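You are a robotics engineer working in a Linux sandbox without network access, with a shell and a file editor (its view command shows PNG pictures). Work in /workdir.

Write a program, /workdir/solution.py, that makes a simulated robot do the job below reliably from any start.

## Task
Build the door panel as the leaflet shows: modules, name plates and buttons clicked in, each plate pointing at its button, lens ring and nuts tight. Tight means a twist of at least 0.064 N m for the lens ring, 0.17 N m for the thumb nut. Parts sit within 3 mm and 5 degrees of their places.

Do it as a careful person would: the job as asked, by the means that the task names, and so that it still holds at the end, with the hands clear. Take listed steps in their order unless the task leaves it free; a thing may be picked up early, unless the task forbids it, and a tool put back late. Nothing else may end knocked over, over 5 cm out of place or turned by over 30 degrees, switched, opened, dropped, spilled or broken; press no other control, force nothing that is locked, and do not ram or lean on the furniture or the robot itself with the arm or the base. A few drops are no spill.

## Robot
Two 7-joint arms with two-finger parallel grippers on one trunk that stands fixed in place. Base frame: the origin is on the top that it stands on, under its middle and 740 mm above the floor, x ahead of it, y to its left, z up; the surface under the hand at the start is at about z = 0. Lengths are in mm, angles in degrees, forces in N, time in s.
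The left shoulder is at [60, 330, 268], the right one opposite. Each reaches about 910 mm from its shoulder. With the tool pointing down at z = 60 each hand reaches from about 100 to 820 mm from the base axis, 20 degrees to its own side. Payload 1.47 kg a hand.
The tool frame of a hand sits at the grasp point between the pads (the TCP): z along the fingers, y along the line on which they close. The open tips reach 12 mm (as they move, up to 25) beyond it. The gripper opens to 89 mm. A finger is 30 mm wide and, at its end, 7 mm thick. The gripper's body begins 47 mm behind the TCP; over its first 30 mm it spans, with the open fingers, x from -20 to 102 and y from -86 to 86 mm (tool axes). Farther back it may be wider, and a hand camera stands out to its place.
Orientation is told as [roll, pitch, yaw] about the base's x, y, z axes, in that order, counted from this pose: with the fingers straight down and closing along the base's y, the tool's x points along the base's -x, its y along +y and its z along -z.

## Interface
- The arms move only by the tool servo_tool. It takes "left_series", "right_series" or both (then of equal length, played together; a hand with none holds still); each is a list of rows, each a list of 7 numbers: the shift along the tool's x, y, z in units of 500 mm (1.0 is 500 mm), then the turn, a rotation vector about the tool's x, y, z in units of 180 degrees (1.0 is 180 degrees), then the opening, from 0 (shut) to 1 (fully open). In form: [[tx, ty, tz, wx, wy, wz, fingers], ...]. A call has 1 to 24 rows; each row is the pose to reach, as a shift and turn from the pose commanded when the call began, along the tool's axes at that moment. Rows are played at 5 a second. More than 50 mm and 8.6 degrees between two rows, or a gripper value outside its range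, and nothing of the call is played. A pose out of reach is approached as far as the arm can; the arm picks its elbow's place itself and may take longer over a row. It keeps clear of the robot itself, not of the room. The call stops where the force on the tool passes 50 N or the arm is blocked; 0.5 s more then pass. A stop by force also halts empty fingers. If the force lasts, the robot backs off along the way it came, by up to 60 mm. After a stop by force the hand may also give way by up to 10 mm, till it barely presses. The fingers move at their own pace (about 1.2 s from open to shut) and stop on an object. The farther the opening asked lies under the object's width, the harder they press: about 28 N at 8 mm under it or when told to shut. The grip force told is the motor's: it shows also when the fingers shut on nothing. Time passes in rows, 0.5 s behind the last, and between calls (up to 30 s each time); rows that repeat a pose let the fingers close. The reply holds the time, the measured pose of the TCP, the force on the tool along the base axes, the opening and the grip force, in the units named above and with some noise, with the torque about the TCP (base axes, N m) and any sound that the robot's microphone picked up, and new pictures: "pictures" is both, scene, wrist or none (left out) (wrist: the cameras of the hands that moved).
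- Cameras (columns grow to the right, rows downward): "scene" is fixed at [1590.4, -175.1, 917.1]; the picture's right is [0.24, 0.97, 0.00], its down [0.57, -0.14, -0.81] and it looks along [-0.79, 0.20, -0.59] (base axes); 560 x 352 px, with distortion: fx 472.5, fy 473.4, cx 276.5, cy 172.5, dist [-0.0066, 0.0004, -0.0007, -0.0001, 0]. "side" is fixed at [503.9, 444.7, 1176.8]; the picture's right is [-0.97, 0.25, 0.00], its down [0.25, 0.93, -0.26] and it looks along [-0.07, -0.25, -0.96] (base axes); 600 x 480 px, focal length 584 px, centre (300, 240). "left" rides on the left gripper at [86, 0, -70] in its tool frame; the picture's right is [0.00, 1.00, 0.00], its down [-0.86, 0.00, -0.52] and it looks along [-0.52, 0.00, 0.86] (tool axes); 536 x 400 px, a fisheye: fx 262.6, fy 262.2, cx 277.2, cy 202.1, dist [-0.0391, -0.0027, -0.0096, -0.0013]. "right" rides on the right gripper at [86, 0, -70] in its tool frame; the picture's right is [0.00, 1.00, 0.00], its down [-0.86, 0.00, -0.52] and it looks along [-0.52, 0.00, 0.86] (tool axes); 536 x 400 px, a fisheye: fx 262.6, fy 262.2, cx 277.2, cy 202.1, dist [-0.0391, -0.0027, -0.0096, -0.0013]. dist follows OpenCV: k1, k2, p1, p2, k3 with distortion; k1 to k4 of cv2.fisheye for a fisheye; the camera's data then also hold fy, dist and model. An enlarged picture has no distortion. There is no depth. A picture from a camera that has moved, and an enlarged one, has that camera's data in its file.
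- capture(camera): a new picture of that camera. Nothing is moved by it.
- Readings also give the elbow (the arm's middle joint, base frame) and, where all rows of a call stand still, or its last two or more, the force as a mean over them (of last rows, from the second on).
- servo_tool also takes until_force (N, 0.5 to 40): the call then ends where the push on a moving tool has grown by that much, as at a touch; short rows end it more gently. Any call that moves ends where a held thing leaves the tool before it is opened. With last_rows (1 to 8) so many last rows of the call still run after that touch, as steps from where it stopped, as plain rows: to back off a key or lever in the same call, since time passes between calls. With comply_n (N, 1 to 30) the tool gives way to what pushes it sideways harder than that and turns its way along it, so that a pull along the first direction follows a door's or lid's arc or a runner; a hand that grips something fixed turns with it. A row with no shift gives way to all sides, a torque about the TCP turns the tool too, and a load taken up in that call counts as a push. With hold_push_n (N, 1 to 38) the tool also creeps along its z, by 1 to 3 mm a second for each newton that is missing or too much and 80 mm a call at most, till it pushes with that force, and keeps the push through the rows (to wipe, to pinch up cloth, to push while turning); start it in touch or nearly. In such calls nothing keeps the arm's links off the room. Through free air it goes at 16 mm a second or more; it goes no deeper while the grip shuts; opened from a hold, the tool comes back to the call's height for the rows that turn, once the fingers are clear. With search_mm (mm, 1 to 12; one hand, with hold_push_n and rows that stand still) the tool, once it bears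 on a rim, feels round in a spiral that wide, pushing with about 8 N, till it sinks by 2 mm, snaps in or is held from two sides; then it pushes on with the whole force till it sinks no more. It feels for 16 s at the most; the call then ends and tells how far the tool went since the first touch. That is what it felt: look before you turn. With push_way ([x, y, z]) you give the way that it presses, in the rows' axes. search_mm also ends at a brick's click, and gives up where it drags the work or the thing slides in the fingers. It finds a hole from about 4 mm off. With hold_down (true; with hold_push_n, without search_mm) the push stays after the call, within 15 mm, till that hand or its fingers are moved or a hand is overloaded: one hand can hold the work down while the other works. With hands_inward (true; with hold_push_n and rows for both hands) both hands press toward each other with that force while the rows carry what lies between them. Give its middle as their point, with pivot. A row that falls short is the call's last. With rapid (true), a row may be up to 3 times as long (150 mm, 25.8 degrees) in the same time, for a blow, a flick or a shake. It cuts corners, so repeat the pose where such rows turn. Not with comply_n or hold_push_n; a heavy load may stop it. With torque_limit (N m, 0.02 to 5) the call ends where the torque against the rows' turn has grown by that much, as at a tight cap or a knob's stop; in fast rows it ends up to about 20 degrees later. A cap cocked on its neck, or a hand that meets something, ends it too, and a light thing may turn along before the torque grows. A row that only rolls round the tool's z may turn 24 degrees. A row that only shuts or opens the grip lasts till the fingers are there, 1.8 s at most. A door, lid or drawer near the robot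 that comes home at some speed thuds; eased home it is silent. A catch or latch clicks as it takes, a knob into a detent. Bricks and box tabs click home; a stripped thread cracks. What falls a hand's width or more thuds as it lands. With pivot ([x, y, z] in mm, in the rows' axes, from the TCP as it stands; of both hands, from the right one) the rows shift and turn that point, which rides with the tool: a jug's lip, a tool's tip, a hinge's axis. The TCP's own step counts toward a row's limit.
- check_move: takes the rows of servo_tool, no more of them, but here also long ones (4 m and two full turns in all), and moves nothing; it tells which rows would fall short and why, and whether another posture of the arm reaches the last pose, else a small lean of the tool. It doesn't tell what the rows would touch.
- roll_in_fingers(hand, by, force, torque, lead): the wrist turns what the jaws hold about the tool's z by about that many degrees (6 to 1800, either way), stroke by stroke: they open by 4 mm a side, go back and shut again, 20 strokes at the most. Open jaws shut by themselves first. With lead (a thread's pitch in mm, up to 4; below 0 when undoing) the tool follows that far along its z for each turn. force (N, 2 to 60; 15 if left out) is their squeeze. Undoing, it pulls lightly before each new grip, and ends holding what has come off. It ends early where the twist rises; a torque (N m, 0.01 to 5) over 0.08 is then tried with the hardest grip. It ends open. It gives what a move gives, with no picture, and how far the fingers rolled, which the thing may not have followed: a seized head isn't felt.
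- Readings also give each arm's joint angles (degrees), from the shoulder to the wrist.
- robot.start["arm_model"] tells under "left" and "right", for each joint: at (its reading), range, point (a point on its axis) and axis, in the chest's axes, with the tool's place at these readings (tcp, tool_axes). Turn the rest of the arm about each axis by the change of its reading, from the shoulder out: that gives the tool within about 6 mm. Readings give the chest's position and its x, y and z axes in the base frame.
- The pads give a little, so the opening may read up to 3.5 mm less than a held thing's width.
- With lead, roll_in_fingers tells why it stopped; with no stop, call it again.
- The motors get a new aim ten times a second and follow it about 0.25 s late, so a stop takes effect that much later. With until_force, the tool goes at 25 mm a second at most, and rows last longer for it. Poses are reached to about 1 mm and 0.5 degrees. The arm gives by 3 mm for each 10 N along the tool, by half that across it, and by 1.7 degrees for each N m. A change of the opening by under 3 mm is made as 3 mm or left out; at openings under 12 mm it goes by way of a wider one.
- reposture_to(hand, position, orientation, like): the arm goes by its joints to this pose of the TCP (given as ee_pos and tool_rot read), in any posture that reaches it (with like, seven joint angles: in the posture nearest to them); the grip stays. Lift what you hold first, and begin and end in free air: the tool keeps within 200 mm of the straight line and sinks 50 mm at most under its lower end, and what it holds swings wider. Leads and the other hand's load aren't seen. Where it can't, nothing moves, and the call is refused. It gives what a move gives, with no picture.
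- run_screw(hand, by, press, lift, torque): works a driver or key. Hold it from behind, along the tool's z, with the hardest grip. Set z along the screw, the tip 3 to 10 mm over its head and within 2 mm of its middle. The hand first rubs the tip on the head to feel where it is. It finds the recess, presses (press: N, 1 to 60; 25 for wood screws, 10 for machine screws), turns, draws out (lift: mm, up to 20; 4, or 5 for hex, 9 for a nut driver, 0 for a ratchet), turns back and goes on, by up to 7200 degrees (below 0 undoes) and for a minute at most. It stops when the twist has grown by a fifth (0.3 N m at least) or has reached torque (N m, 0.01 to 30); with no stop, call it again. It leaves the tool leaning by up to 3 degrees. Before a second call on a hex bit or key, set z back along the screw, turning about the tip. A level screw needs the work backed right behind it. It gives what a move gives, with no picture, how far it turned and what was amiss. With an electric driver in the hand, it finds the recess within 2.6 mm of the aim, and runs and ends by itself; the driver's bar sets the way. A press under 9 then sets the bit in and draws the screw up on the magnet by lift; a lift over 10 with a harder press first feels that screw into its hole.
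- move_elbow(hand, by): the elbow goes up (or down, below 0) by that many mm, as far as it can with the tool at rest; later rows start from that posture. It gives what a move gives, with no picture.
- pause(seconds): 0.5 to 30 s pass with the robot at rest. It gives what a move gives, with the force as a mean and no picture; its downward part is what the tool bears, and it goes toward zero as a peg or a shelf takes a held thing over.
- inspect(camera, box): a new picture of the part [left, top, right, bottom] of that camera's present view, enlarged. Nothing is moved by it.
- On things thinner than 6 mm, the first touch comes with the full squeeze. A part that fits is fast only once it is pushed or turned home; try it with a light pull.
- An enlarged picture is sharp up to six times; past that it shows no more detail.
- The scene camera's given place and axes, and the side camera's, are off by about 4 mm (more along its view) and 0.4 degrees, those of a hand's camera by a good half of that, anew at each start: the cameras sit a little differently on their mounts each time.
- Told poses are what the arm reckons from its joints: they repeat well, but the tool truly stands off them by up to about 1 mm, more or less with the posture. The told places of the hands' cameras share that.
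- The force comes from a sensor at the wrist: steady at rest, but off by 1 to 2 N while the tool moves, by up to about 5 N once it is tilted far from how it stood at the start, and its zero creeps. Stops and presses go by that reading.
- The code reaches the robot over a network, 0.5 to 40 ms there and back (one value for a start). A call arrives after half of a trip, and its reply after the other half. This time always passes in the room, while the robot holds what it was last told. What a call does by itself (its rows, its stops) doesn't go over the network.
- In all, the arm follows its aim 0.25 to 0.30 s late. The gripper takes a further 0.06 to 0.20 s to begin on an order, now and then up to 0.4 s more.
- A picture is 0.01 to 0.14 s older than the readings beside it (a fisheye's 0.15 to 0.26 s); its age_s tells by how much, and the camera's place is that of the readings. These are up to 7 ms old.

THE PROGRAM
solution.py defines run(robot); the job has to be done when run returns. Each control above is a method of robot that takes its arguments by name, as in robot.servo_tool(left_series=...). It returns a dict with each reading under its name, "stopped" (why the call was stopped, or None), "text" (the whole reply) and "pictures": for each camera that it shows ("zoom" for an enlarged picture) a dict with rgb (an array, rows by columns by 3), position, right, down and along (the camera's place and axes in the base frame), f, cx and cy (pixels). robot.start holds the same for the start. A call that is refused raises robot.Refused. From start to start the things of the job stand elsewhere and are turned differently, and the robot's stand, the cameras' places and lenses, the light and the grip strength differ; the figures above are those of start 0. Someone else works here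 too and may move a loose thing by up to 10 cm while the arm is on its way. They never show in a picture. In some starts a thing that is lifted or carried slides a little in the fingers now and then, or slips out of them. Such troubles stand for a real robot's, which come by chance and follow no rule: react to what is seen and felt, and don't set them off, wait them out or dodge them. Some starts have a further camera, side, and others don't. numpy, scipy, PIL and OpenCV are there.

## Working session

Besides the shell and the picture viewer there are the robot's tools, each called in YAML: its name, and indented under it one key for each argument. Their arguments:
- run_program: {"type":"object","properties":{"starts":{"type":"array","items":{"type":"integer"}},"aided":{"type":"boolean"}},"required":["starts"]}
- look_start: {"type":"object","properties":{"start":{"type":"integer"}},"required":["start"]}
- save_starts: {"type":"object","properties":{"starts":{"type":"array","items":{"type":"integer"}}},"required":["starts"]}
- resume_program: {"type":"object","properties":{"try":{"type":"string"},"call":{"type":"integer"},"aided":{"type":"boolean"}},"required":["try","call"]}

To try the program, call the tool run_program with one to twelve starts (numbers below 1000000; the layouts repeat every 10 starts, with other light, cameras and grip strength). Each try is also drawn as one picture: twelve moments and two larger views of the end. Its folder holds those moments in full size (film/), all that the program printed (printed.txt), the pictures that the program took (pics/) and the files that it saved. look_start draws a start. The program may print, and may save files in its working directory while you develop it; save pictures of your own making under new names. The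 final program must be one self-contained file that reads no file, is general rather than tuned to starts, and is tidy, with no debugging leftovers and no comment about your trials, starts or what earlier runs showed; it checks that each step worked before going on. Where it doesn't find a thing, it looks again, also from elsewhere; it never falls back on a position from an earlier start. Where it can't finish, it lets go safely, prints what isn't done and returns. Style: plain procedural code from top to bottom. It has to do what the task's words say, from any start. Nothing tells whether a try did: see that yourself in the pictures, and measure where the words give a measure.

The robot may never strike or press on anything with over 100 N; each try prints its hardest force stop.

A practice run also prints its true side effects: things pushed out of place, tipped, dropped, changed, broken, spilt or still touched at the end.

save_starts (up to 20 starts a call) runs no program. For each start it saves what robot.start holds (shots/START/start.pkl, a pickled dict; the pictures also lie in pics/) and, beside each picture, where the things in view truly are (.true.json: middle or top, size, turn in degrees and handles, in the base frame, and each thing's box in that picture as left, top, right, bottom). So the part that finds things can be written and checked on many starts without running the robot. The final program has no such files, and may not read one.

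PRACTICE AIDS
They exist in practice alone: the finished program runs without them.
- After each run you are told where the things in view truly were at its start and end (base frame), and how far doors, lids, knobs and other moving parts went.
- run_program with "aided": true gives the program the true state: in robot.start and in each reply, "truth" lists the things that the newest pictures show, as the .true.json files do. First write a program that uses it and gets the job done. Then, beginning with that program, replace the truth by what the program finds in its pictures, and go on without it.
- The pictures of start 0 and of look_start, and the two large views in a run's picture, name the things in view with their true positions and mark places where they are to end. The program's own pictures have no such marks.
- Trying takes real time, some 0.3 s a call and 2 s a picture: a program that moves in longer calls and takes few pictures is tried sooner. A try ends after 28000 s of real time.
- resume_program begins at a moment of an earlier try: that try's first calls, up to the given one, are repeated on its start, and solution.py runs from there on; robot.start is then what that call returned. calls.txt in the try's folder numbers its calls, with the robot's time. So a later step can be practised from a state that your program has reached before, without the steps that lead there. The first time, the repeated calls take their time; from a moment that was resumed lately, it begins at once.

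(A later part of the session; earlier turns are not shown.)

```bash
cd /workdir; ls; ls runs | tail; wc -l src/*.py; cat src/jj_leaflet.py
```

```text
ba0.py
build.sh
cal7.npy
cand30.pkl
cand31.pkl
cand32.pkl
cand33.pkl
cand34.pkl
cand35.pkl
cand36.pkl
cand37.pkl
cand38.pkl
cand39.pkl
dev.py
ds.py
e1.py
e2.py
e3.py
e4.py
e5.py
e6.py
ed.py
kin.py
layouts.json
lg.py
mk.sh
mk2.sh
mock.py
mont.py
mounts.pkl
mounts2.pkl
o1.txt
o2.py
o2.txt
old
ortho.py
pics
res.py
runs
scene0.pkl
shot.py
shots
solution.py
src
start0
t1.py
t10.py
t11.py
t12.py
t13.py
t14.py
t15.py
t16.py
t17.py
t18.py
t19.py
t2.py
t20.py
t21.py
t22.py
t23.py
t24.py
t25.py
t26.py
t3.py
t30.py
t31.py
t32.py
t33.py
t34.py
t35.py
t36.py
t37.py
t38.py
t39.py
t4.py
t40.py
t41.py
t42.py
t43.py
t44.py
t45.py
t46.py
t47.py
t48.py
t49.py
t5.py
t50.py
t51.py
t6.py
t7.py
t8.py
t9.py
tri.py
truth.py
tune.py
v
x
xlib.py
029_start72
029_start73
029_start74
030_start76
030_start77
030_start79
030_start80
031_start76
032_start5
032_start8
   97 src/a_base.py
  181 src/b_models.py
  160 src/c_fit.py
   84 src/d_arm.py
   87 src/e_room.py
  239 src/f_move.py
  100 src/g_find.py
   61 src/g_look.py
  278 src/h_scene.py
  170 src/i_plan.py
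  157 src/j_hand.py
   82 src/jj_leaflet.py
  266 src/k_build.py
 1962 total


# ---------------------------------------------------------------- a leaflet that lies in the way
# The leaflet's stand may have toppled onto the chassis, where it lies like a tent. It is then
# taken by its ridge, set down behind the panel, and put back when the panel is built.

RIDGE_WIDTH, BALANCE = 58, vec(0, 104, -40)
RIDGE_HOLDS = pose((0, -5.8, 0), (-120, 0, 0)) @ pose((0, 0, 50 - tip_reach(RIDGE_WIDTH))) @ spin([0, 180])
EAVES = np.concatenate([np.linspace((-210, y, z), (210, y, z), 200) for y, z in ((302, -3), (95, -166.5))])


def floor_under(points):
    """The height of the table, the mat or the panel with its parts under each point."""
    back, floor = inverse(panel()["pose"]), 0
    local = apply(back, points)[..., :2]
    for thing in things_of("mat", "panel") + [thing for thing in THINGS if thing["done"]]:
        for corners in (apply(back @ thing["pose"], body["corners"]) for body in thing["form"]["solids"]):
            inside = np.all((local > corners.min(0)[:2]) & (local < corners.max(0)[:2]), -1)
            floor = np.maximum(floor, inside * (corners[:, 2].max() + MAT_TOP))
    return floor


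def come_to_rest(T):
    """The pose in which the leaflet lies lowest when it is let down from about this one."""
    poses = turned_about(T, apply(T, BALANCE), list(product(range(-20, 21), range(-20, 21), [0])))
    eaves = apply(poses, EAVES)
    poses = lifted(poses, (floor_under(eaves) - eaves[..., 2]).max(1))
    return poses[np.argmin(apply(poses, BALANCE)[:, 2])]


def places_aside(leaflet, views):
    """Free places for the leaflet behind the panel, the roomiest first."""
    grid = cells((-450, 95), (350, 500))
    taken = (clutter(views, grid, screens()) > 0.5) & ~footprints([leaflet], grid, 3)
    crowd = np.exp(-ndimage.distance_transform_edt(~ndimage.binary_opening(taken, np.ones((6, 6)))) * CELL / 20)
    flat = inverse(panel()["pose"]) @ come_to_rest(pose(apply(panel()["pose"], (0, 600, 0)) - centre(leaflet)) @ leaflet["pose"])
    flat = spin(-wrap(2 * heading(flat[:3, 0])) / 2) @ pose(-apply(flat, BALANCE) * (1, 1, 0)) @ flat
    x, y, turn = np.array(list(product(range(-200, 101, 20), range(160, 381, 5), range(-20, 21, 5))), float).T
    poses = pose(np.c_[x, y, 0 * x]) @ spin(turn) @ flat
    under = apply(poses, np.linspace(*EAVES.reshape(2, -1, 3)[:, np.r_[0:200:10, -1]], 12).reshape(-1, 3))
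    costs = 0.2 * np.abs(x) - under[..., 1].min(1) + 2000 * sample(crowd, (under - grid[0, 0])[..., :2] / CELL).mean(1)
    behind = (under[..., 1].min(1) > 100) & (under[..., 1].max(1) < 490)
    poses = panel()["pose"] @ poses[behind][np.argsort(costs[behind])]
    return poses[clearance(leaflet["form"], poses, things_of("trunk", "column")) > 15]


def ridge_costs(leaflet, T):
    """What it costs each hand to hold the ridge, either way round, while the leaflet lies in this pose or hangs over it."""
    now, leaflet["pose"] = leaflet["pose"], T
    costs = [np.maximum(*(best_posture(hand, lifted(T, height) @ RIDGE_HOLDS)[1] for height in (0, 80))) for hand in HANDS]
    leaflet["pose"] = now
    return np.array(costs)


def carry_leaflet(leaflet, goals):
    """Takes the leaflet by its ridge and lets it down at the first of the goals that a hand reaches."""
    tools = leaflet["pose"] @ RIDGE_HOLDS
    taking = ridge_costs(leaflet, leaflet["pose"]) + [reluctance(leaflet, hand, tools) + np.zeros(2) for hand in HANDS]
    for goal in goals[:40]:
        costs = taking + ridge_costs(leaflet, goal)
        if costs.min() < np.inf:
            break
    else:
        raise Trouble("no hand can move the leaflet")
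    which, k = np.unravel_index(np.argmin(costs), costs.shape)
    hand = HANDS[which]
    leaflet["tried"].append((hand, tools[k]))
    go(hand, hover(tools[k]), FULL_GAP)
    grip(hand, leaflet, RIDGE_HOLDS[k], RIDGE_WIDTH, 24)
    note("ridge", leaflet, gap(hand), pose(force_on(hand)))
    glide(hand, lifted(tool(hand), 15), 3)
    note("ridge", leaflet, gap(hand), pose(force_on(hand)))
    glide(hand, lifted(tool(hand), 70), 8)
    note("ridge", leaflet, gap(hand), pose(force_on(hand)))
    go(hand, lifted(goal, 80) @ leaflet["hold"])
    note("ridge", leaflet, gap(hand), pose(force_on(hand)))
    glide(hand, lifted(goal, 25) @ leaflet["hold"], 8)
    touch(hand, lifted(goal, -15) @ leaflet["hold"], 2, 2)
    note("touch", leaflet, gap(hand), inverse(goal) @ leaflet["pose"])
    let_go(hand, 24)
    leaflet["pose"] = goal
    glide(hand, lifted(tool(hand), 50))
```

```bash
cd /workdir; ls runs/032_start5 runs/032_start5/pics | head -120
```

```text
runs/032_start5:
calls.txt
checks.pkl
film
film.png
goals.pkl
pics
printed.txt
shots.pkl
solution.py
things.pkl

runs/032_start5/pics:
000_left.json
000_left.png
000_right.json
000_right.png
000_scene.json
000_scene.png
000_side.json
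000_side.png
010_zoom.json
010_zoom.png
014_zoom.json
014_zoom.png
017_zoom.json
017_zoom.png
020_zoom.json
020_zoom.png
024_zoom.json
024_zoom.png
027_zoom.json
027_zoom.png
030_zoom.json
030_zoom.png
034_zoom.json
034_zoom.png
043_zoom.json
043_zoom.png
046_zoom.json
046_zoom.png
049_zoom.json
049_zoom.png
053_zoom.json
053_zoom.png
056_zoom.json
056_zoom.png
059_zoom.json
059_zoom.png
063_zoom.json
063_zoom.png
066_zoom.json
066_zoom.png
080_scene.json
080_scene.png
```

View /workdir/runs/032_start5/film.png

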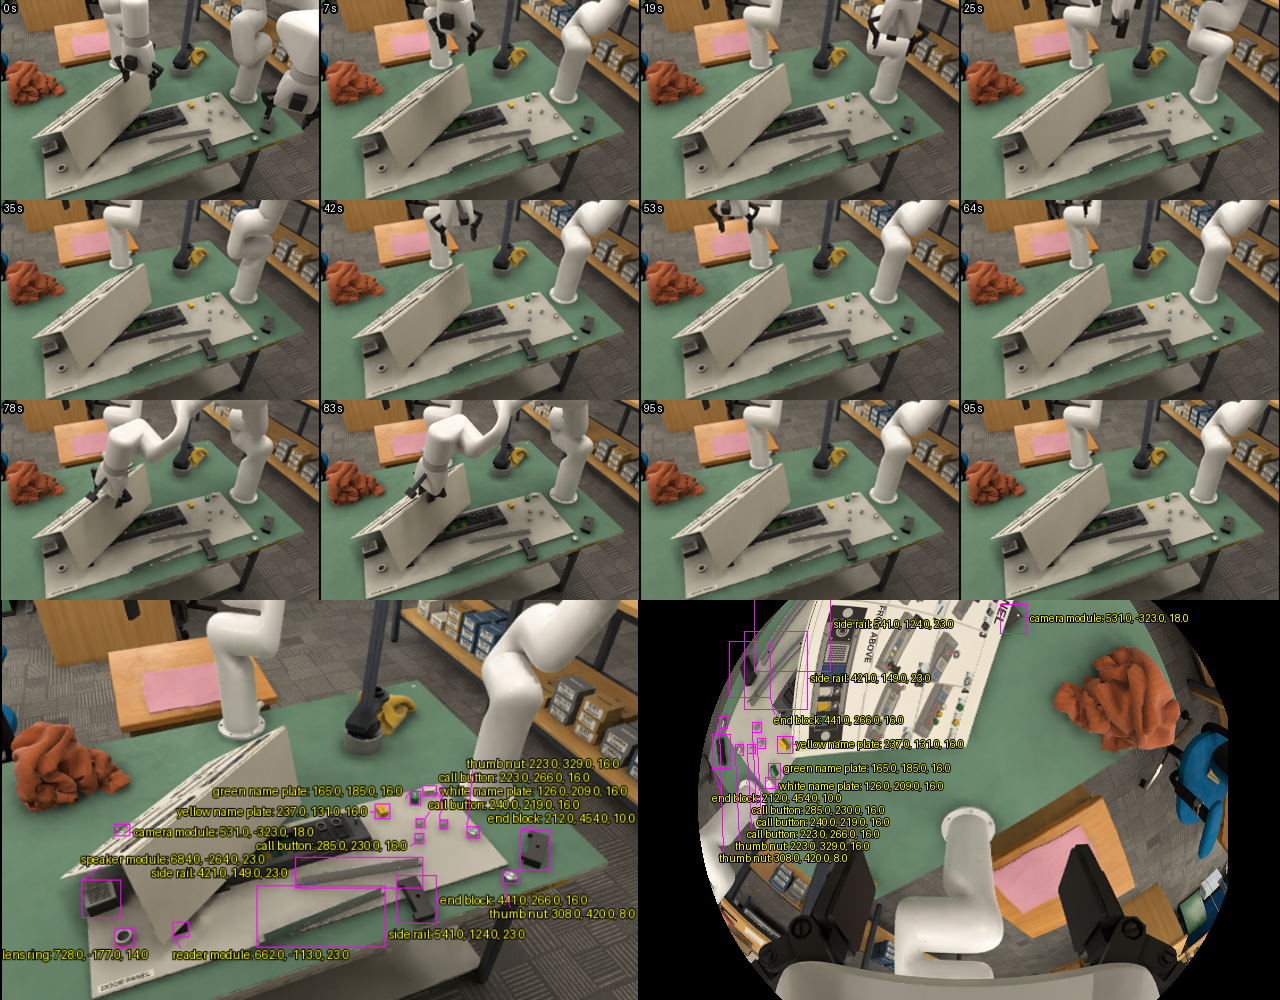

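```bash
cd /workdir; cat src/a_base.py src/b_models.py src/c_fit.py
```

```text
"""Builds the door panel: modules, lens ring, name plates, buttons, rails, end blocks, thumb nuts.

The hand cameras find every part by fitting its edges in several pictures. Each part is then
taken by the hand that reaches it, measured again between the fingers, set in, pressed or screwed
home, and checked. Lengths are in mm, angles in degrees, poses are 4 x 4 matrices.
"""
import re
from contextlib import suppress
from functools import lru_cache
from itertools import combinations, product

import cv2
import numpy as np
from scipy import ndimage
from scipy.spatial.transform import Rotation


class Trouble(Exception):
    """A step did not go as planned."""


# ---------------------------------------------------------------- geometry
# Most of these take a stack of poses or points as well as a single one.

def vec(*values):
    return np.array(values, float)


def length(v):
    return np.linalg.norm(v, axis=-1)


def unit(v):
    return v / np.maximum(length(v), 1e-9)[..., None]


def wrap(angle):
    return (angle + 180) % 360 - 180


def heading(v):
    return np.degrees(np.arctan2(v[..., 1], v[..., 0]))


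def angle_between(a, b):
    return np.degrees(np.arccos(np.clip(np.sum(unit(a) * unit(b), -1), -1, 1)))


def pose(shift=(0, 0, 0), turn=(0, 0, 0)):
    """The pose with this origin and this rotation vector."""
    shift, turn = np.broadcast_arrays(np.asarray(shift, float), np.asarray(turn, float))
    T = np.zeros((*shift.shape[:-1], 4, 4))
    T[..., :3, :3] = Rotation.from_rotvec(np.radians(turn).reshape(-1, 3)).as_matrix().reshape(*shift.shape, 3)
    T[..., :3, 3], T[..., 3, 3] = shift, 1
    return T


def pose_of_axes(x, y, z, origin):
    T = np.eye(4)
    T[:3] = np.array([x, y, z, origin], float).T
    T[:3, :3] = Rotation.from_matrix(T[:3, :3]).as_matrix()
    return T


def spin(angle):
    return pose(turn=np.multiply.outer(angle, UP))


def lifted(T, height):
    return pose(np.multiply.outer(height, UP)) @ T


def inverse(T):
    return np.linalg.inv(T)


def apply(T, points):
    points = np.asarray(points, float)
    origin = T[..., :3, 3] if points.ndim == 1 else T[..., None, :3, 3]
    return points @ np.swapaxes(T[..., :3, :3], -1, -2) + origin


def turn_of(T):
    return np.degrees(Rotation.from_matrix(T[..., :3, :3].reshape(-1, 3, 3)).as_rotvec()).reshape(*T.shape[:-2], 3)


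def turn_onto(a, b):
    """The shortest rotation vector that brings direction a onto b."""
    return unit(np.cross(a, b + vec(0, 1e-7, 0))) * angle_between(a, b)[..., None]


def turned_about(T, point, turn):
    return pose(point, turn) @ pose(-np.asarray(point)) @ T


UP = vec(0, 0, 1)
DOWN = pose(turn=(0, 180, 0))


# ---------------------------------------------------------------- shapes
# A body is a list of edge samples and a list of convex solids. An edge sample is a row: point,
# tangent, the normals of the two faces that meet there, polarity (1: brighter on the left,
# -1: darker, 0: unknown), whether it shows only as a contour, and weight.

def edge(a, b, normal, other, polarity=0, contour=0, weight=1.0, step=2.5):
    a, b = np.asarray(a, float), np.asarray(b, float)
    count = max(1, round(length(b - a) / step))
    return [[*(a + (b - a) * (k + 0.5) / count), *unit(b - a), *normal, *other, polarity, contour, weight]
            for k in range(count)]


def circle(x, y, z, radius, polarity=0, wall=False, facing=1, weight=1.0):
    """A level circle: the rim of a cylinder's wall, or else a mark or a hole."""
    outs = spin(np.linspace(0, 360, max(12, round(2.8 * radius)), endpoint=False))[:, :3, 0]
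    return [[*(vec(x, y, z) + radius * out), *np.cross(UP, out), *(facing * UP), *(out if wall else facing * UP),
             polarity, 0, weight] for out in outs]


def rectangle(x0, x1, y0, y1):
    return [(x0, y0), (x1, y0), (x1, y1), (x0, y1)]


def outline(corners, z, polarity=0, weight=1.0, step=2.5):
    return [row for a, b in zip(corners, corners[1:] + corners[:1])
            for row in edge((*a, z), (*b, z), UP, UP, polarity, 0, weight, step)]


def solid(corners, z0, z1):
    """A convex prism as its planes (normal, offset) and its corner points."""
    a = np.array([(*c, 0) for c in corners], float)
    normals = unit(np.cross(np.roll(a, -1, 0) - a, UP))
    planes = np.r_[np.c_[normals, np.sum(normals * a, 1)], [[0, 0, 1, z1], [0, 0, -1, -z0]]]
    return dict(planes=planes, corners=np.r_[a + z0 * UP, a + z1 * UP])


def prism(corners, z0, z1, bevel=0.0, step=2.5):
    body = solid(corners, z0, z1)
    rows, count, inset = [], len(corners), bevel / 2
    for k in range(count):
        a, b = vec(*corners[k], 0), vec(*corners[(k + 1) % count], 0)
        normal, before = body["planes"][k, :3], body["planes"][(k - 1) % count, :3]
        for z, face in ((z1 - inset, UP), (z0 + inset, -UP)):
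            shift = z * UP - inset * normal
            rows += edge(a + shift, b + shift, face, normal, step=step)
        a = a - inset * (normal + before)
        rows += edge(a + z0 * UP, a + z1 * UP, normal, before, step=step)
    return rows, [body]


def box(x0, x1, y0, y1, z0, z1, bevel=0.0, step=2.5):
    return prism(rectangle(x0, x1, y0, y1), z0, z1, bevel, step)


def post(x, y, radius, z0, z1):
    return solid([(x, y) + radius * out for out in spin(np.arange(0, 360, 30))[:, :2, 0]], z0, z1)


def cylinder(x, y, radius, z0, z1, step=2.5):
    rows = circle(x, y, z1, radius, wall=True) + circle(x, y, z0, radius, wall=True, facing=-1)
    outs = spin(np.arange(0, 361, 10))[:, :3, 0]
    for a, b in zip(outs, outs[1:]):
        foot = vec(x, y, 0) + radius * unit(a + b)
        rows += edge(foot + z0 * UP, foot + z1 * UP, a, b, contour=1, step=step)
    return rows, [post(x, y, radius, z0, z1)]


def moved(body, T):
    rows, R = np.array(body[0]), T[:3, :3]
    rows[:, :12] = np.c_[apply(T, rows[:, :3]), (rows[:, 3:12].reshape(-1, 3) @ R.T).reshape(-1, 9)]
    return list(rows), [dict(corners=apply(T, s["corners"]), planes=np.c_[
        s["planes"][:, :3] @ R.T, s["planes"][:, 3] + s["planes"][:, :3] @ R.T @ T[:3, 3]]) for s in body[1]]


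def shape(bodies, marks=(), extra=()):
    """Bodies joined, with marks that only show and extra solids that only take room."""
    solids = [s for _, group in bodies for s in group] + list(extra)
    rims = np.array([row for rows, _ in bodies for row in rows])
    corners = np.concatenate([s["corners"] for s in solids])
    low, high, cores = corners.min(0), corners.max(0), [s["corners"].mean(0) for s in solids]
    return dict(edges=np.array([*rims, *marks]), solids=solids, corners=corners, middle=(low + high) / 2,
                size=high - low, points=np.r_[corners, cores, rims[rims[:, 13] == 0, :3][::2]])


def distance(solids, points):
    """How far each point is from the solids, negative inside: exact for boxes, else rather less."""
    result = np.inf
    for s in solids:
        over = points @ s["planes"][:, :3].T - s["planes"][:, 3]
        far = over.max(-1)
        result = np.minimum(result, np.where(far > 0, length(np.maximum(over, 0)), far) if over.shape[-1] == 6 else far)
    return result


def tip_reach(gap):
    """How far the finger tips reach beyond the TCP."""
    return np.interp(gap, (0, 15, 30, 50, 70, 89), (24.7, 25.6, 25.3, 23.3, 18.9, 12.6))


@lru_cache(maxsize=None)
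def hand_shape(narrow, wide):
    """The room that a hand takes while its fingers go between two openings."""
    tip, bodies = tip_reach(narrow), []
    for side, (half, near, far, front, back) in product((-1, 1), FINGER):
        ys = sorted((side * (narrow / 2 + near), side * (wide / 2 + far)))
        bodies.append(box(-half, half, *ys, tip - back, tip - front, step=2.5 if front < 20 else 8))
    return shape(bodies + [box(*limits, step=10) for limits in HAND_BODY] + [prism(HAND_SECTION, -165, -80, step=10)])


def module_shape(half, bodies, marks):
    return shape([box(-half, half, -27, 27, 0, 29.4)] + bodies, marks)


FINGER = ((15.8, 0, 7, 0, 40), (8.5, 7, 14.5, 7, 40), (15, 3, 19, 40, 75), (10, 19, 48, 52, 100))
HAND_BODY = ((-25, 30, -54, 54, -80, -47), (-56, -39, -17, 17, -123, -82), (39, 110, -16, 16, -125, -66))
HAND_SECTION = [(39, -32), (39, 32), (18, 54), (-18, 54), (-39, 32), (-39, -32), (-18, -54), (18, -54)]

MAT_TOP, PANEL_TOP = 8.0, 30.0
BAYS = {"camera": -101.0, "speaker": -49.0, "reader": -5.0}
ROWS = {"white": 38.0, "yellow": 72.0, "green": 106.0}
PLATE_Y, BUTTON_Y, RAIL_Y, PIN_X, PIN_Y, STUD_X = -10.9, 17.1, 35.0, 90.0, 34.5, 144.0
PINS = list(product((-PIN_X, PIN_X), (-PIN_Y, PIN_Y)))
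FRAMES = [rectangle(x - 9.5, x + 9.5, PLATE_Y - 15.7, PLATE_Y + 15.7) for x in ROWS.values()]

SHAPES = {
    "camera": module_shape(25.9, [cylinder(0, 0, 9.5, 29.4, 35)], circle(0, 0, 36, 5.8, -1, weight=2) + [
        row for x, y in product((-19, 19), (-20, 20)) for row in circle(x, y, 30, 1.9, 1)]),
    "speaker": module_shape(22, [], [
        row for x in range(-15, 16, 5) for row in outline(rectangle(x - 1.1, x + 1.1, -19, 19), 30.3, -1, step=5)]),
    "reader": module_shape(18, [], [
        row for r in (3.9, 7.9, 11.9) for row in circle(0, 0, 30, r, -1) + circle(0, 0, 30, r + 1.2, 1)]),
    "ring": shape([cylinder(0, 0, 14.5, 0, 11)],
                  circle(0, 0, 11, 10.5, weight=1.5) + circle(0, 0, 0, 10.5, facing=-1, weight=1.5)),
    "plate": shape([box(-9, 9, -15, 15, 0, 5.9, 0.2), prism([(-9, -15), (9, -15), (9, 8), (0, 15), (-9, 8)], 5.9, 15)]),
    "button": shape([cylinder(0, 0, 7.95, 0.5, 15)],
                    circle(0, 0, 16.1, 4.95) + circle(0, 0, 16.1, 5.9) + circle(0, 0, 16.1, 6.9, weight=0.5)),
    "rail": shape([box(-127, 127, -7, 7, 0, 10.2, 0.6, 5), box(-117, 117, 4, 7, 10.2, 30.1, 0.7, 5)],
                  [row for x in (-PIN_X, PIN_X) for row in circle(x, -0.5, 10, 3.25, -1, weight=3)
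                   + circle(x, -0.5, 0, 3.25, 1, facing=-1, weight=3)]),
    "block": shape([box(-16, 16, -42, 42, 0, 20, 0.4), box(-25.2, -16, 29, 42, 10.3, 20, 0.3),
                    box(-25.2, -16, -42, -29, 10.3, 20, 0.3)],
                   circle(0, 0, 20, 3.7, -1, weight=2) + circle(0, 0, 0, 3.7, 1, facing=-1, weight=2)),
    "nut": shape([cylinder(0, 0, 11.5, 4.8, 14.9), cylinder(0, 0, 7.1, 0, 4.8)], circle(0, 0, 0, 3.2, 1, facing=-1),
                 [post(0, 0, 5, 14, 16)]),
    "panel": shape([box(-159.6, 159.6, -42.2, 42.2, 0, PANEL_TOP, 0.5, 4)],
                   outline(rectangle(-128.9, 128.9, -28.75, 28.75), PANEL_TOP, -1, step=4)
                   + [row for x in ROWS.values() for row in circle(x, BUTTON_Y, 36, 8.75, -1, weight=2)
                      + circle(x, BUTTON_Y, 36, 10.2, 1, weight=2)]
                   + [row for corners in FRAMES for row in outline(corners, 35.1, -1, 0.5)]
                   + [row for x, y in PINS for row in circle(x, y, 38, 1.2, 1)]
                   + [row for x in (-STUD_X, STUD_X) for row in cylinder(x, 0, 2.95, 32, 58)[0] if row[13]],
                   [solid(rectangle(26, 118, -29, 28), PANEL_TOP, 35.3)]
                   + [solid(rectangle(x - 19, x + 19, -51, 51), 0, 16) for x in (-151, 151)]
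                   + [post(x, y, 2.5, PANEL_TOP, 38) for x, y in PINS]
                   + [post(x, 0, 3, PANEL_TOP, 60) for x in (-STUD_X, STUD_X)]),
    "mat": shape([box(-400, 400, -185, 85, -MAT_TOP, 0, step=10)]),
    "leaflet": shape([box(-210, 210, 0, 302, -3, 0, step=8),
                      moved(box(-210, 210, 0, 190, -4, 0, step=8), pose((0, 0, -2), (-60, 0, 0)))],
                     outline(rectangle(8.8, 192.8, 21.8, 70.4), 0, -1, step=5)
                     + outline(rectangle(-201, 0, 8.8, 96.4), 0, weight=0.5, step=8)
                     + outline(rectangle(-101, 101, 96.4, 184.8), 0, weight=0.5, step=8)),
    "table": shape([box(-2000, 2000, -2000, 2000, -200, 0, step=4000)]),
    "trunk": shape([box(-130, 58, -27, 27, 60, 90, step=5), box(-260, -35, -35, 35, 90, 700, step=20),
                    cylinder(0, 0, 50, 0, 60, 100)]),
    "column": shape([cylinder(0, 0, 64, 0, 15, 100), cylinder(0, 0, 50, 15, 330, 400),
                     box(-115, -45, -30, 30, 0, 110, step=20)]),
}
# A rail's long edges look much the same either way round: its ends and holes have to tell.
SHAPES["rail"]["edges"][:, 14] = np.where(np.abs(SHAPES["rail"]["edges"][:, 3]) > 0.999, 0.3, 2.5)
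SHAPES["station"] = shape([(SHAPES[kind]["edges"], SHAPES[kind]["solids"]) for kind in ("panel", "mat")])

# For each kind: the turn about its z after which it looks the same (0: round), and the directions
# in its frame that can point up when it lies on a top.
SIDES = [(1, 0, 0), (0, 1, 0)]
PERIOD = dict(camera=180, speaker=180, reader=180, ring=0, plate=360, button=0, rail=360, block=360, nut=0, panel=360)
RESTS = dict.fromkeys(BAYS, [UP, -UP] + SIDES) | dict(
    ring=[UP, SIDES[1]], button=[UP, -UP, SIDES[1]], nut=[UP, -UP, SIDES[1]], panel=[UP],
    plate=[UP, -UP, (-1, 0, 0)] + SIDES, block=[UP, -UP, (-1, 0, 0)] + SIDES, rail=[UP, (0, -1, 0), (0, 0.87, -0.49)])
LARGE, SMALL = (*BAYS, "rail", "block"), ("ring", "plate", "button", "nut")


# ---------------------------------------------------------------- fitting shapes to pictures
# A view is an enlarged hand picture with its lens data, the tool's pose and the
# hand's name. MOUNT holds each camera's pose on its tool.

MOUNT = {}


def make_view(picture, hand, tool, gap):
    rgb = picture["rgb"].astype(np.float32)
    red, green, blue = rgb[..., 0], rgb[..., 1], rgb[..., 2]
    colour = cv2.GaussianBlur(np.dstack([(red + green + blue) / 3, 0.6 * (red - green),
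                                         0.3 * (red + green) - 0.6 * blue]), (0, 0), 1.1)
    gx, gy = (cv2.Sobel(colour, cv2.CV_32F, *d, ksize=3) / 8 for d in ((1, 0), (0, 1)))
    grain = np.percentile(np.sqrt(np.sum(gx ** 2 + gy ** 2, 2))[::4, ::4], 25)
    fingers = hand_shape(round(gap), round(gap))["solids"][:2 * len(FINGER)]
    return dict(rgb=picture["rgb"], colour=colour, grain=grain, hand=hand, tool=tool, fingers=fingers, f=picture["f"],
                centre=vec(picture["cx"], picture["cy"]))


def eye(view):
    return view["tool"] @ MOUNT[view["hand"]]


def project(view, points):
    local = apply(inverse(eye(view)), points)
    return view["centre"] + view["f"] * local[..., :2] / np.maximum(local[..., 2:], 1)


def in_picture(view, pixels, margin=3):
    return np.all((pixels > margin) & (pixels < np.array(view["rgb"].shape[1::-1]) - 1 - margin), -1)


def sample(image, pixels):
    flat = pixels.reshape(len(pixels), -1, 2).astype(np.float32)
    values = cv2.remap(image, flat, None, cv2.INTER_LINEAR, borderMode=cv2.BORDER_REPLICATE)
    return values.reshape(*pixels.shape[:-1], *image.shape[2:])


def hidden(solids, points, origin, shrink):
    """Whether the solids, shrunk a little, lie between the points and the origin."""
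    result = np.zeros(len(points), bool)
    for s in solids:
        normals, offsets = s["planes"][:, :3], s["planes"][:, 3:]
        room, beyond = offsets - shrink - normals @ points.T, offsets - shrink - normals @ origin[:, None]
        share = room / (room - beyond + 1e-9)
        enter, leave = np.where(room < beyond, share, 0).max(0), np.where(room > beyond, share, 1).min(0)
        result |= np.maximum(enter, 0) < np.minimum(leave, 1)
    return result


def seen(view, points, others=()):
    """Whether points are in the picture and not behind the fingers or other things."""
    origin = eye(view)[:3, 3]
    visible = in_picture(view, project(view, points))
    for solids, T in [(view["fingers"], view["tool"]), *((o["form"]["solids"], o["pose"]) for o in others)]:
        back = inverse(T)
        visible[visible] &= ~hidden(solids, apply(back, points[visible]), apply(back, origin), 0.3)
    return visible


def facing_edges(edges, origin, least):
    """The edge samples that lie on a face turned toward the origin, or on the contour."""
    sight = unit(origin - edges[:, :3])
    first, second = np.sum(sight * edges[:, 6:9], 1), np.sum(sight * edges[:, 9:12], 1)
    return edges[np.where(edges[:, 13] > 0, first * second < 0, np.maximum(first, second) > least)]


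def visible_edges(form, T, view, others=()):
    origin = apply(inverse(T), eye(view)[:3, 3])
    edges = facing_edges(form["edges"], origin, 0.1)
    edges = edges[seen(view, apply(T, edges[:, :3]), others)]
    return edges[~hidden(form["solids"], edges[:, :3], origin, 0.5)]


def edge_profiles(edges, T, view, reach):
    """The strength (0 to 1) of the picture's edges across each edge sample, within reach mm."""
    points = apply(T, edges[:, :3])
    pixels = project(view, points)
    along = unit(project(view, points + 0.1 * edges[:, 3:6] @ T[:3, :3].T) - pixels)
    left = np.c_[along[:, 1], -along[:, 0]]
    scale = view["f"] / np.linalg.norm(points.mean(0) - eye(view)[:3, 3])
    span = max(reach * scale, 1.2)
    offsets = np.linspace(-1, 1, 2 * int(np.clip(1.5 * span, 4, 20)) + 1) * 1.5 * span
    grid = pixels[:, None] + offsets[:, None] * left[:, None]
    slide = max(0.6 * scale, 1)
    behind, here, ahead = (sample(view["colour"], grid + k * slide * along[:, None]) for k in (-1, 0, 1))
    across = np.gradient(behind + here + ahead, axis=1) / (3 * (offsets[1] - offsets[0]))
    skew = (ahead - behind) / (2 * slide)
    strength = np.maximum(np.linalg.norm(across, axis=2) - 1.5 * np.linalg.norm(skew, axis=2) - view["grain"], 0)
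    strength[edges[:, 12:13] * across[..., 0] < 0] = 0
    return points, left, offsets, span, strength


def nearest_edges(edges, T, view, reach):
    """For each edge sample, the offset in pixels to the likeliest edge and the trust in it."""
    points, left, offsets, span, strength = edge_profiles(edges, T, view, reach)
    before, here, after = strength[:, :-2], strength[:, 1:-1], strength[:, 2:]
    trust = here / (here + 1 + 1.5 * view["grain"]) * ((here >= before) & (here > after))
    merit = trust * np.exp(-0.5 * (offsets[1:-1] / span) ** 2)
    row, best = np.arange(len(edges)), np.argmax(merit, 1)
    a, b, c = before[row, best], here[row, best], after[row, best]
    offset = offsets[1:-1][best] + (offsets[1] - offsets[0]) * 0.5 * (c - a) / np.maximum(2 * b - a - c, 1e-6)
    return points, left, offset, span, trust[row, best]


def edge_score(form, T, views, others=(), tolerance=0.6):
    """The share (0 to 1) of the shape's visible edges that the views show, less what chance would give."""
    found = total = 0.0
    for view in views:
        edges = visible_edges(form, T, view, others)
        if len(edges):
            for shift, share in ((0, 0), 1), ((3.3, 3.3), -0.25), ((3.3, -3.3), -0.25):
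                _, _, offset, span, trust = nearest_edges(edges, pose(tolerance * vec(*shift, 0)) @ T, view, tolerance)
                found += share * np.sum(edges[:, 14] * trust * np.exp(-0.5 * np.minimum(offset / span, 5) ** 2))
            total += np.sum(edges[:, 14])
    return found / (total + 8)


def fit(form, start, views, slack, reaches, others=(), mount_of=None):
    """Moves a shape from its start pose until its edges lie on those in the views.

    slack is the likely error of the start: three shifts of the shape's middle and three turns,
    along the shape's own axes. reaches are the distances searched, round by round. With mount_of,
    that hand's camera mount is fitted too.
    """
    T = start.copy()
    centre = pose(form["middle"])
    stiffness = 1 / np.r_[slack[:3], np.radians(slack[3:]), 2, 2, 2, np.radians([0.4] * 3)] ** 2
    mount_start = MOUNT[mount_of].copy() if mount_of else None
    for count, reach in enumerate(reaches):
        blocks, errors, weights = [], [], []
        if count % 3 == 0:
            visible = [visible_edges(form, T, view, others) for view in views]
        for view, edges in zip(views, visible):
            if len(edges) < 4:
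                continue
            points, left, offset, span, trust = nearest_edges(edges, T, view, reach)
            E = eye(view)
            local = apply(inverse(E), points)
            pull = np.c_[left, -np.sum(left * local[:, :2], 1) / local[:, 2]]
            own = pull @ E[:3, :3].T @ T[:3, :3]
            block = np.c_[own, np.cross(edges[:, :3] - form["middle"], own), -pull, -np.cross(local, pull)]
            blocks.append(block * np.repeat((1, view["hand"] == mount_of), 6))
            errors.append(offset * local[:, 2] / view["f"])
            weights.append(trust * edges[:, 14])
        if not blocks:
            break
        J, error, weight = np.concatenate(blocks), np.concatenate(errors), np.concatenate(weights)
        drifts = [inverse(start @ centre) @ T @ centre, inverse(mount_start) @ MOUNT[mount_of] if mount_of else pose()]
        drift = np.concatenate([np.r_[d[:3, 3], np.radians(turn_of(d))] for d in drifts])
        step = np.zeros(12)
        for width in (reach, reach / 2, reach / 3, reach / 3):
            w = weight / (1 + ((error - J @ step) / width) ** 2) ** 2 / (0.6 + reach) ** 2
            step = np.linalg.solve(J.T @ (J * w[:, None]) + np.diag(stiffness), J.T @ (w * error) - stiffness * drift)
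        T = T @ centre @ pose(step[:3], np.degrees(step[3:6])) @ inverse(centre)
        if mount_of:
            MOUNT[mount_of] = MOUNT[mount_of] @ pose(step[6:9], np.degrees(step[9:]))
    return T
```

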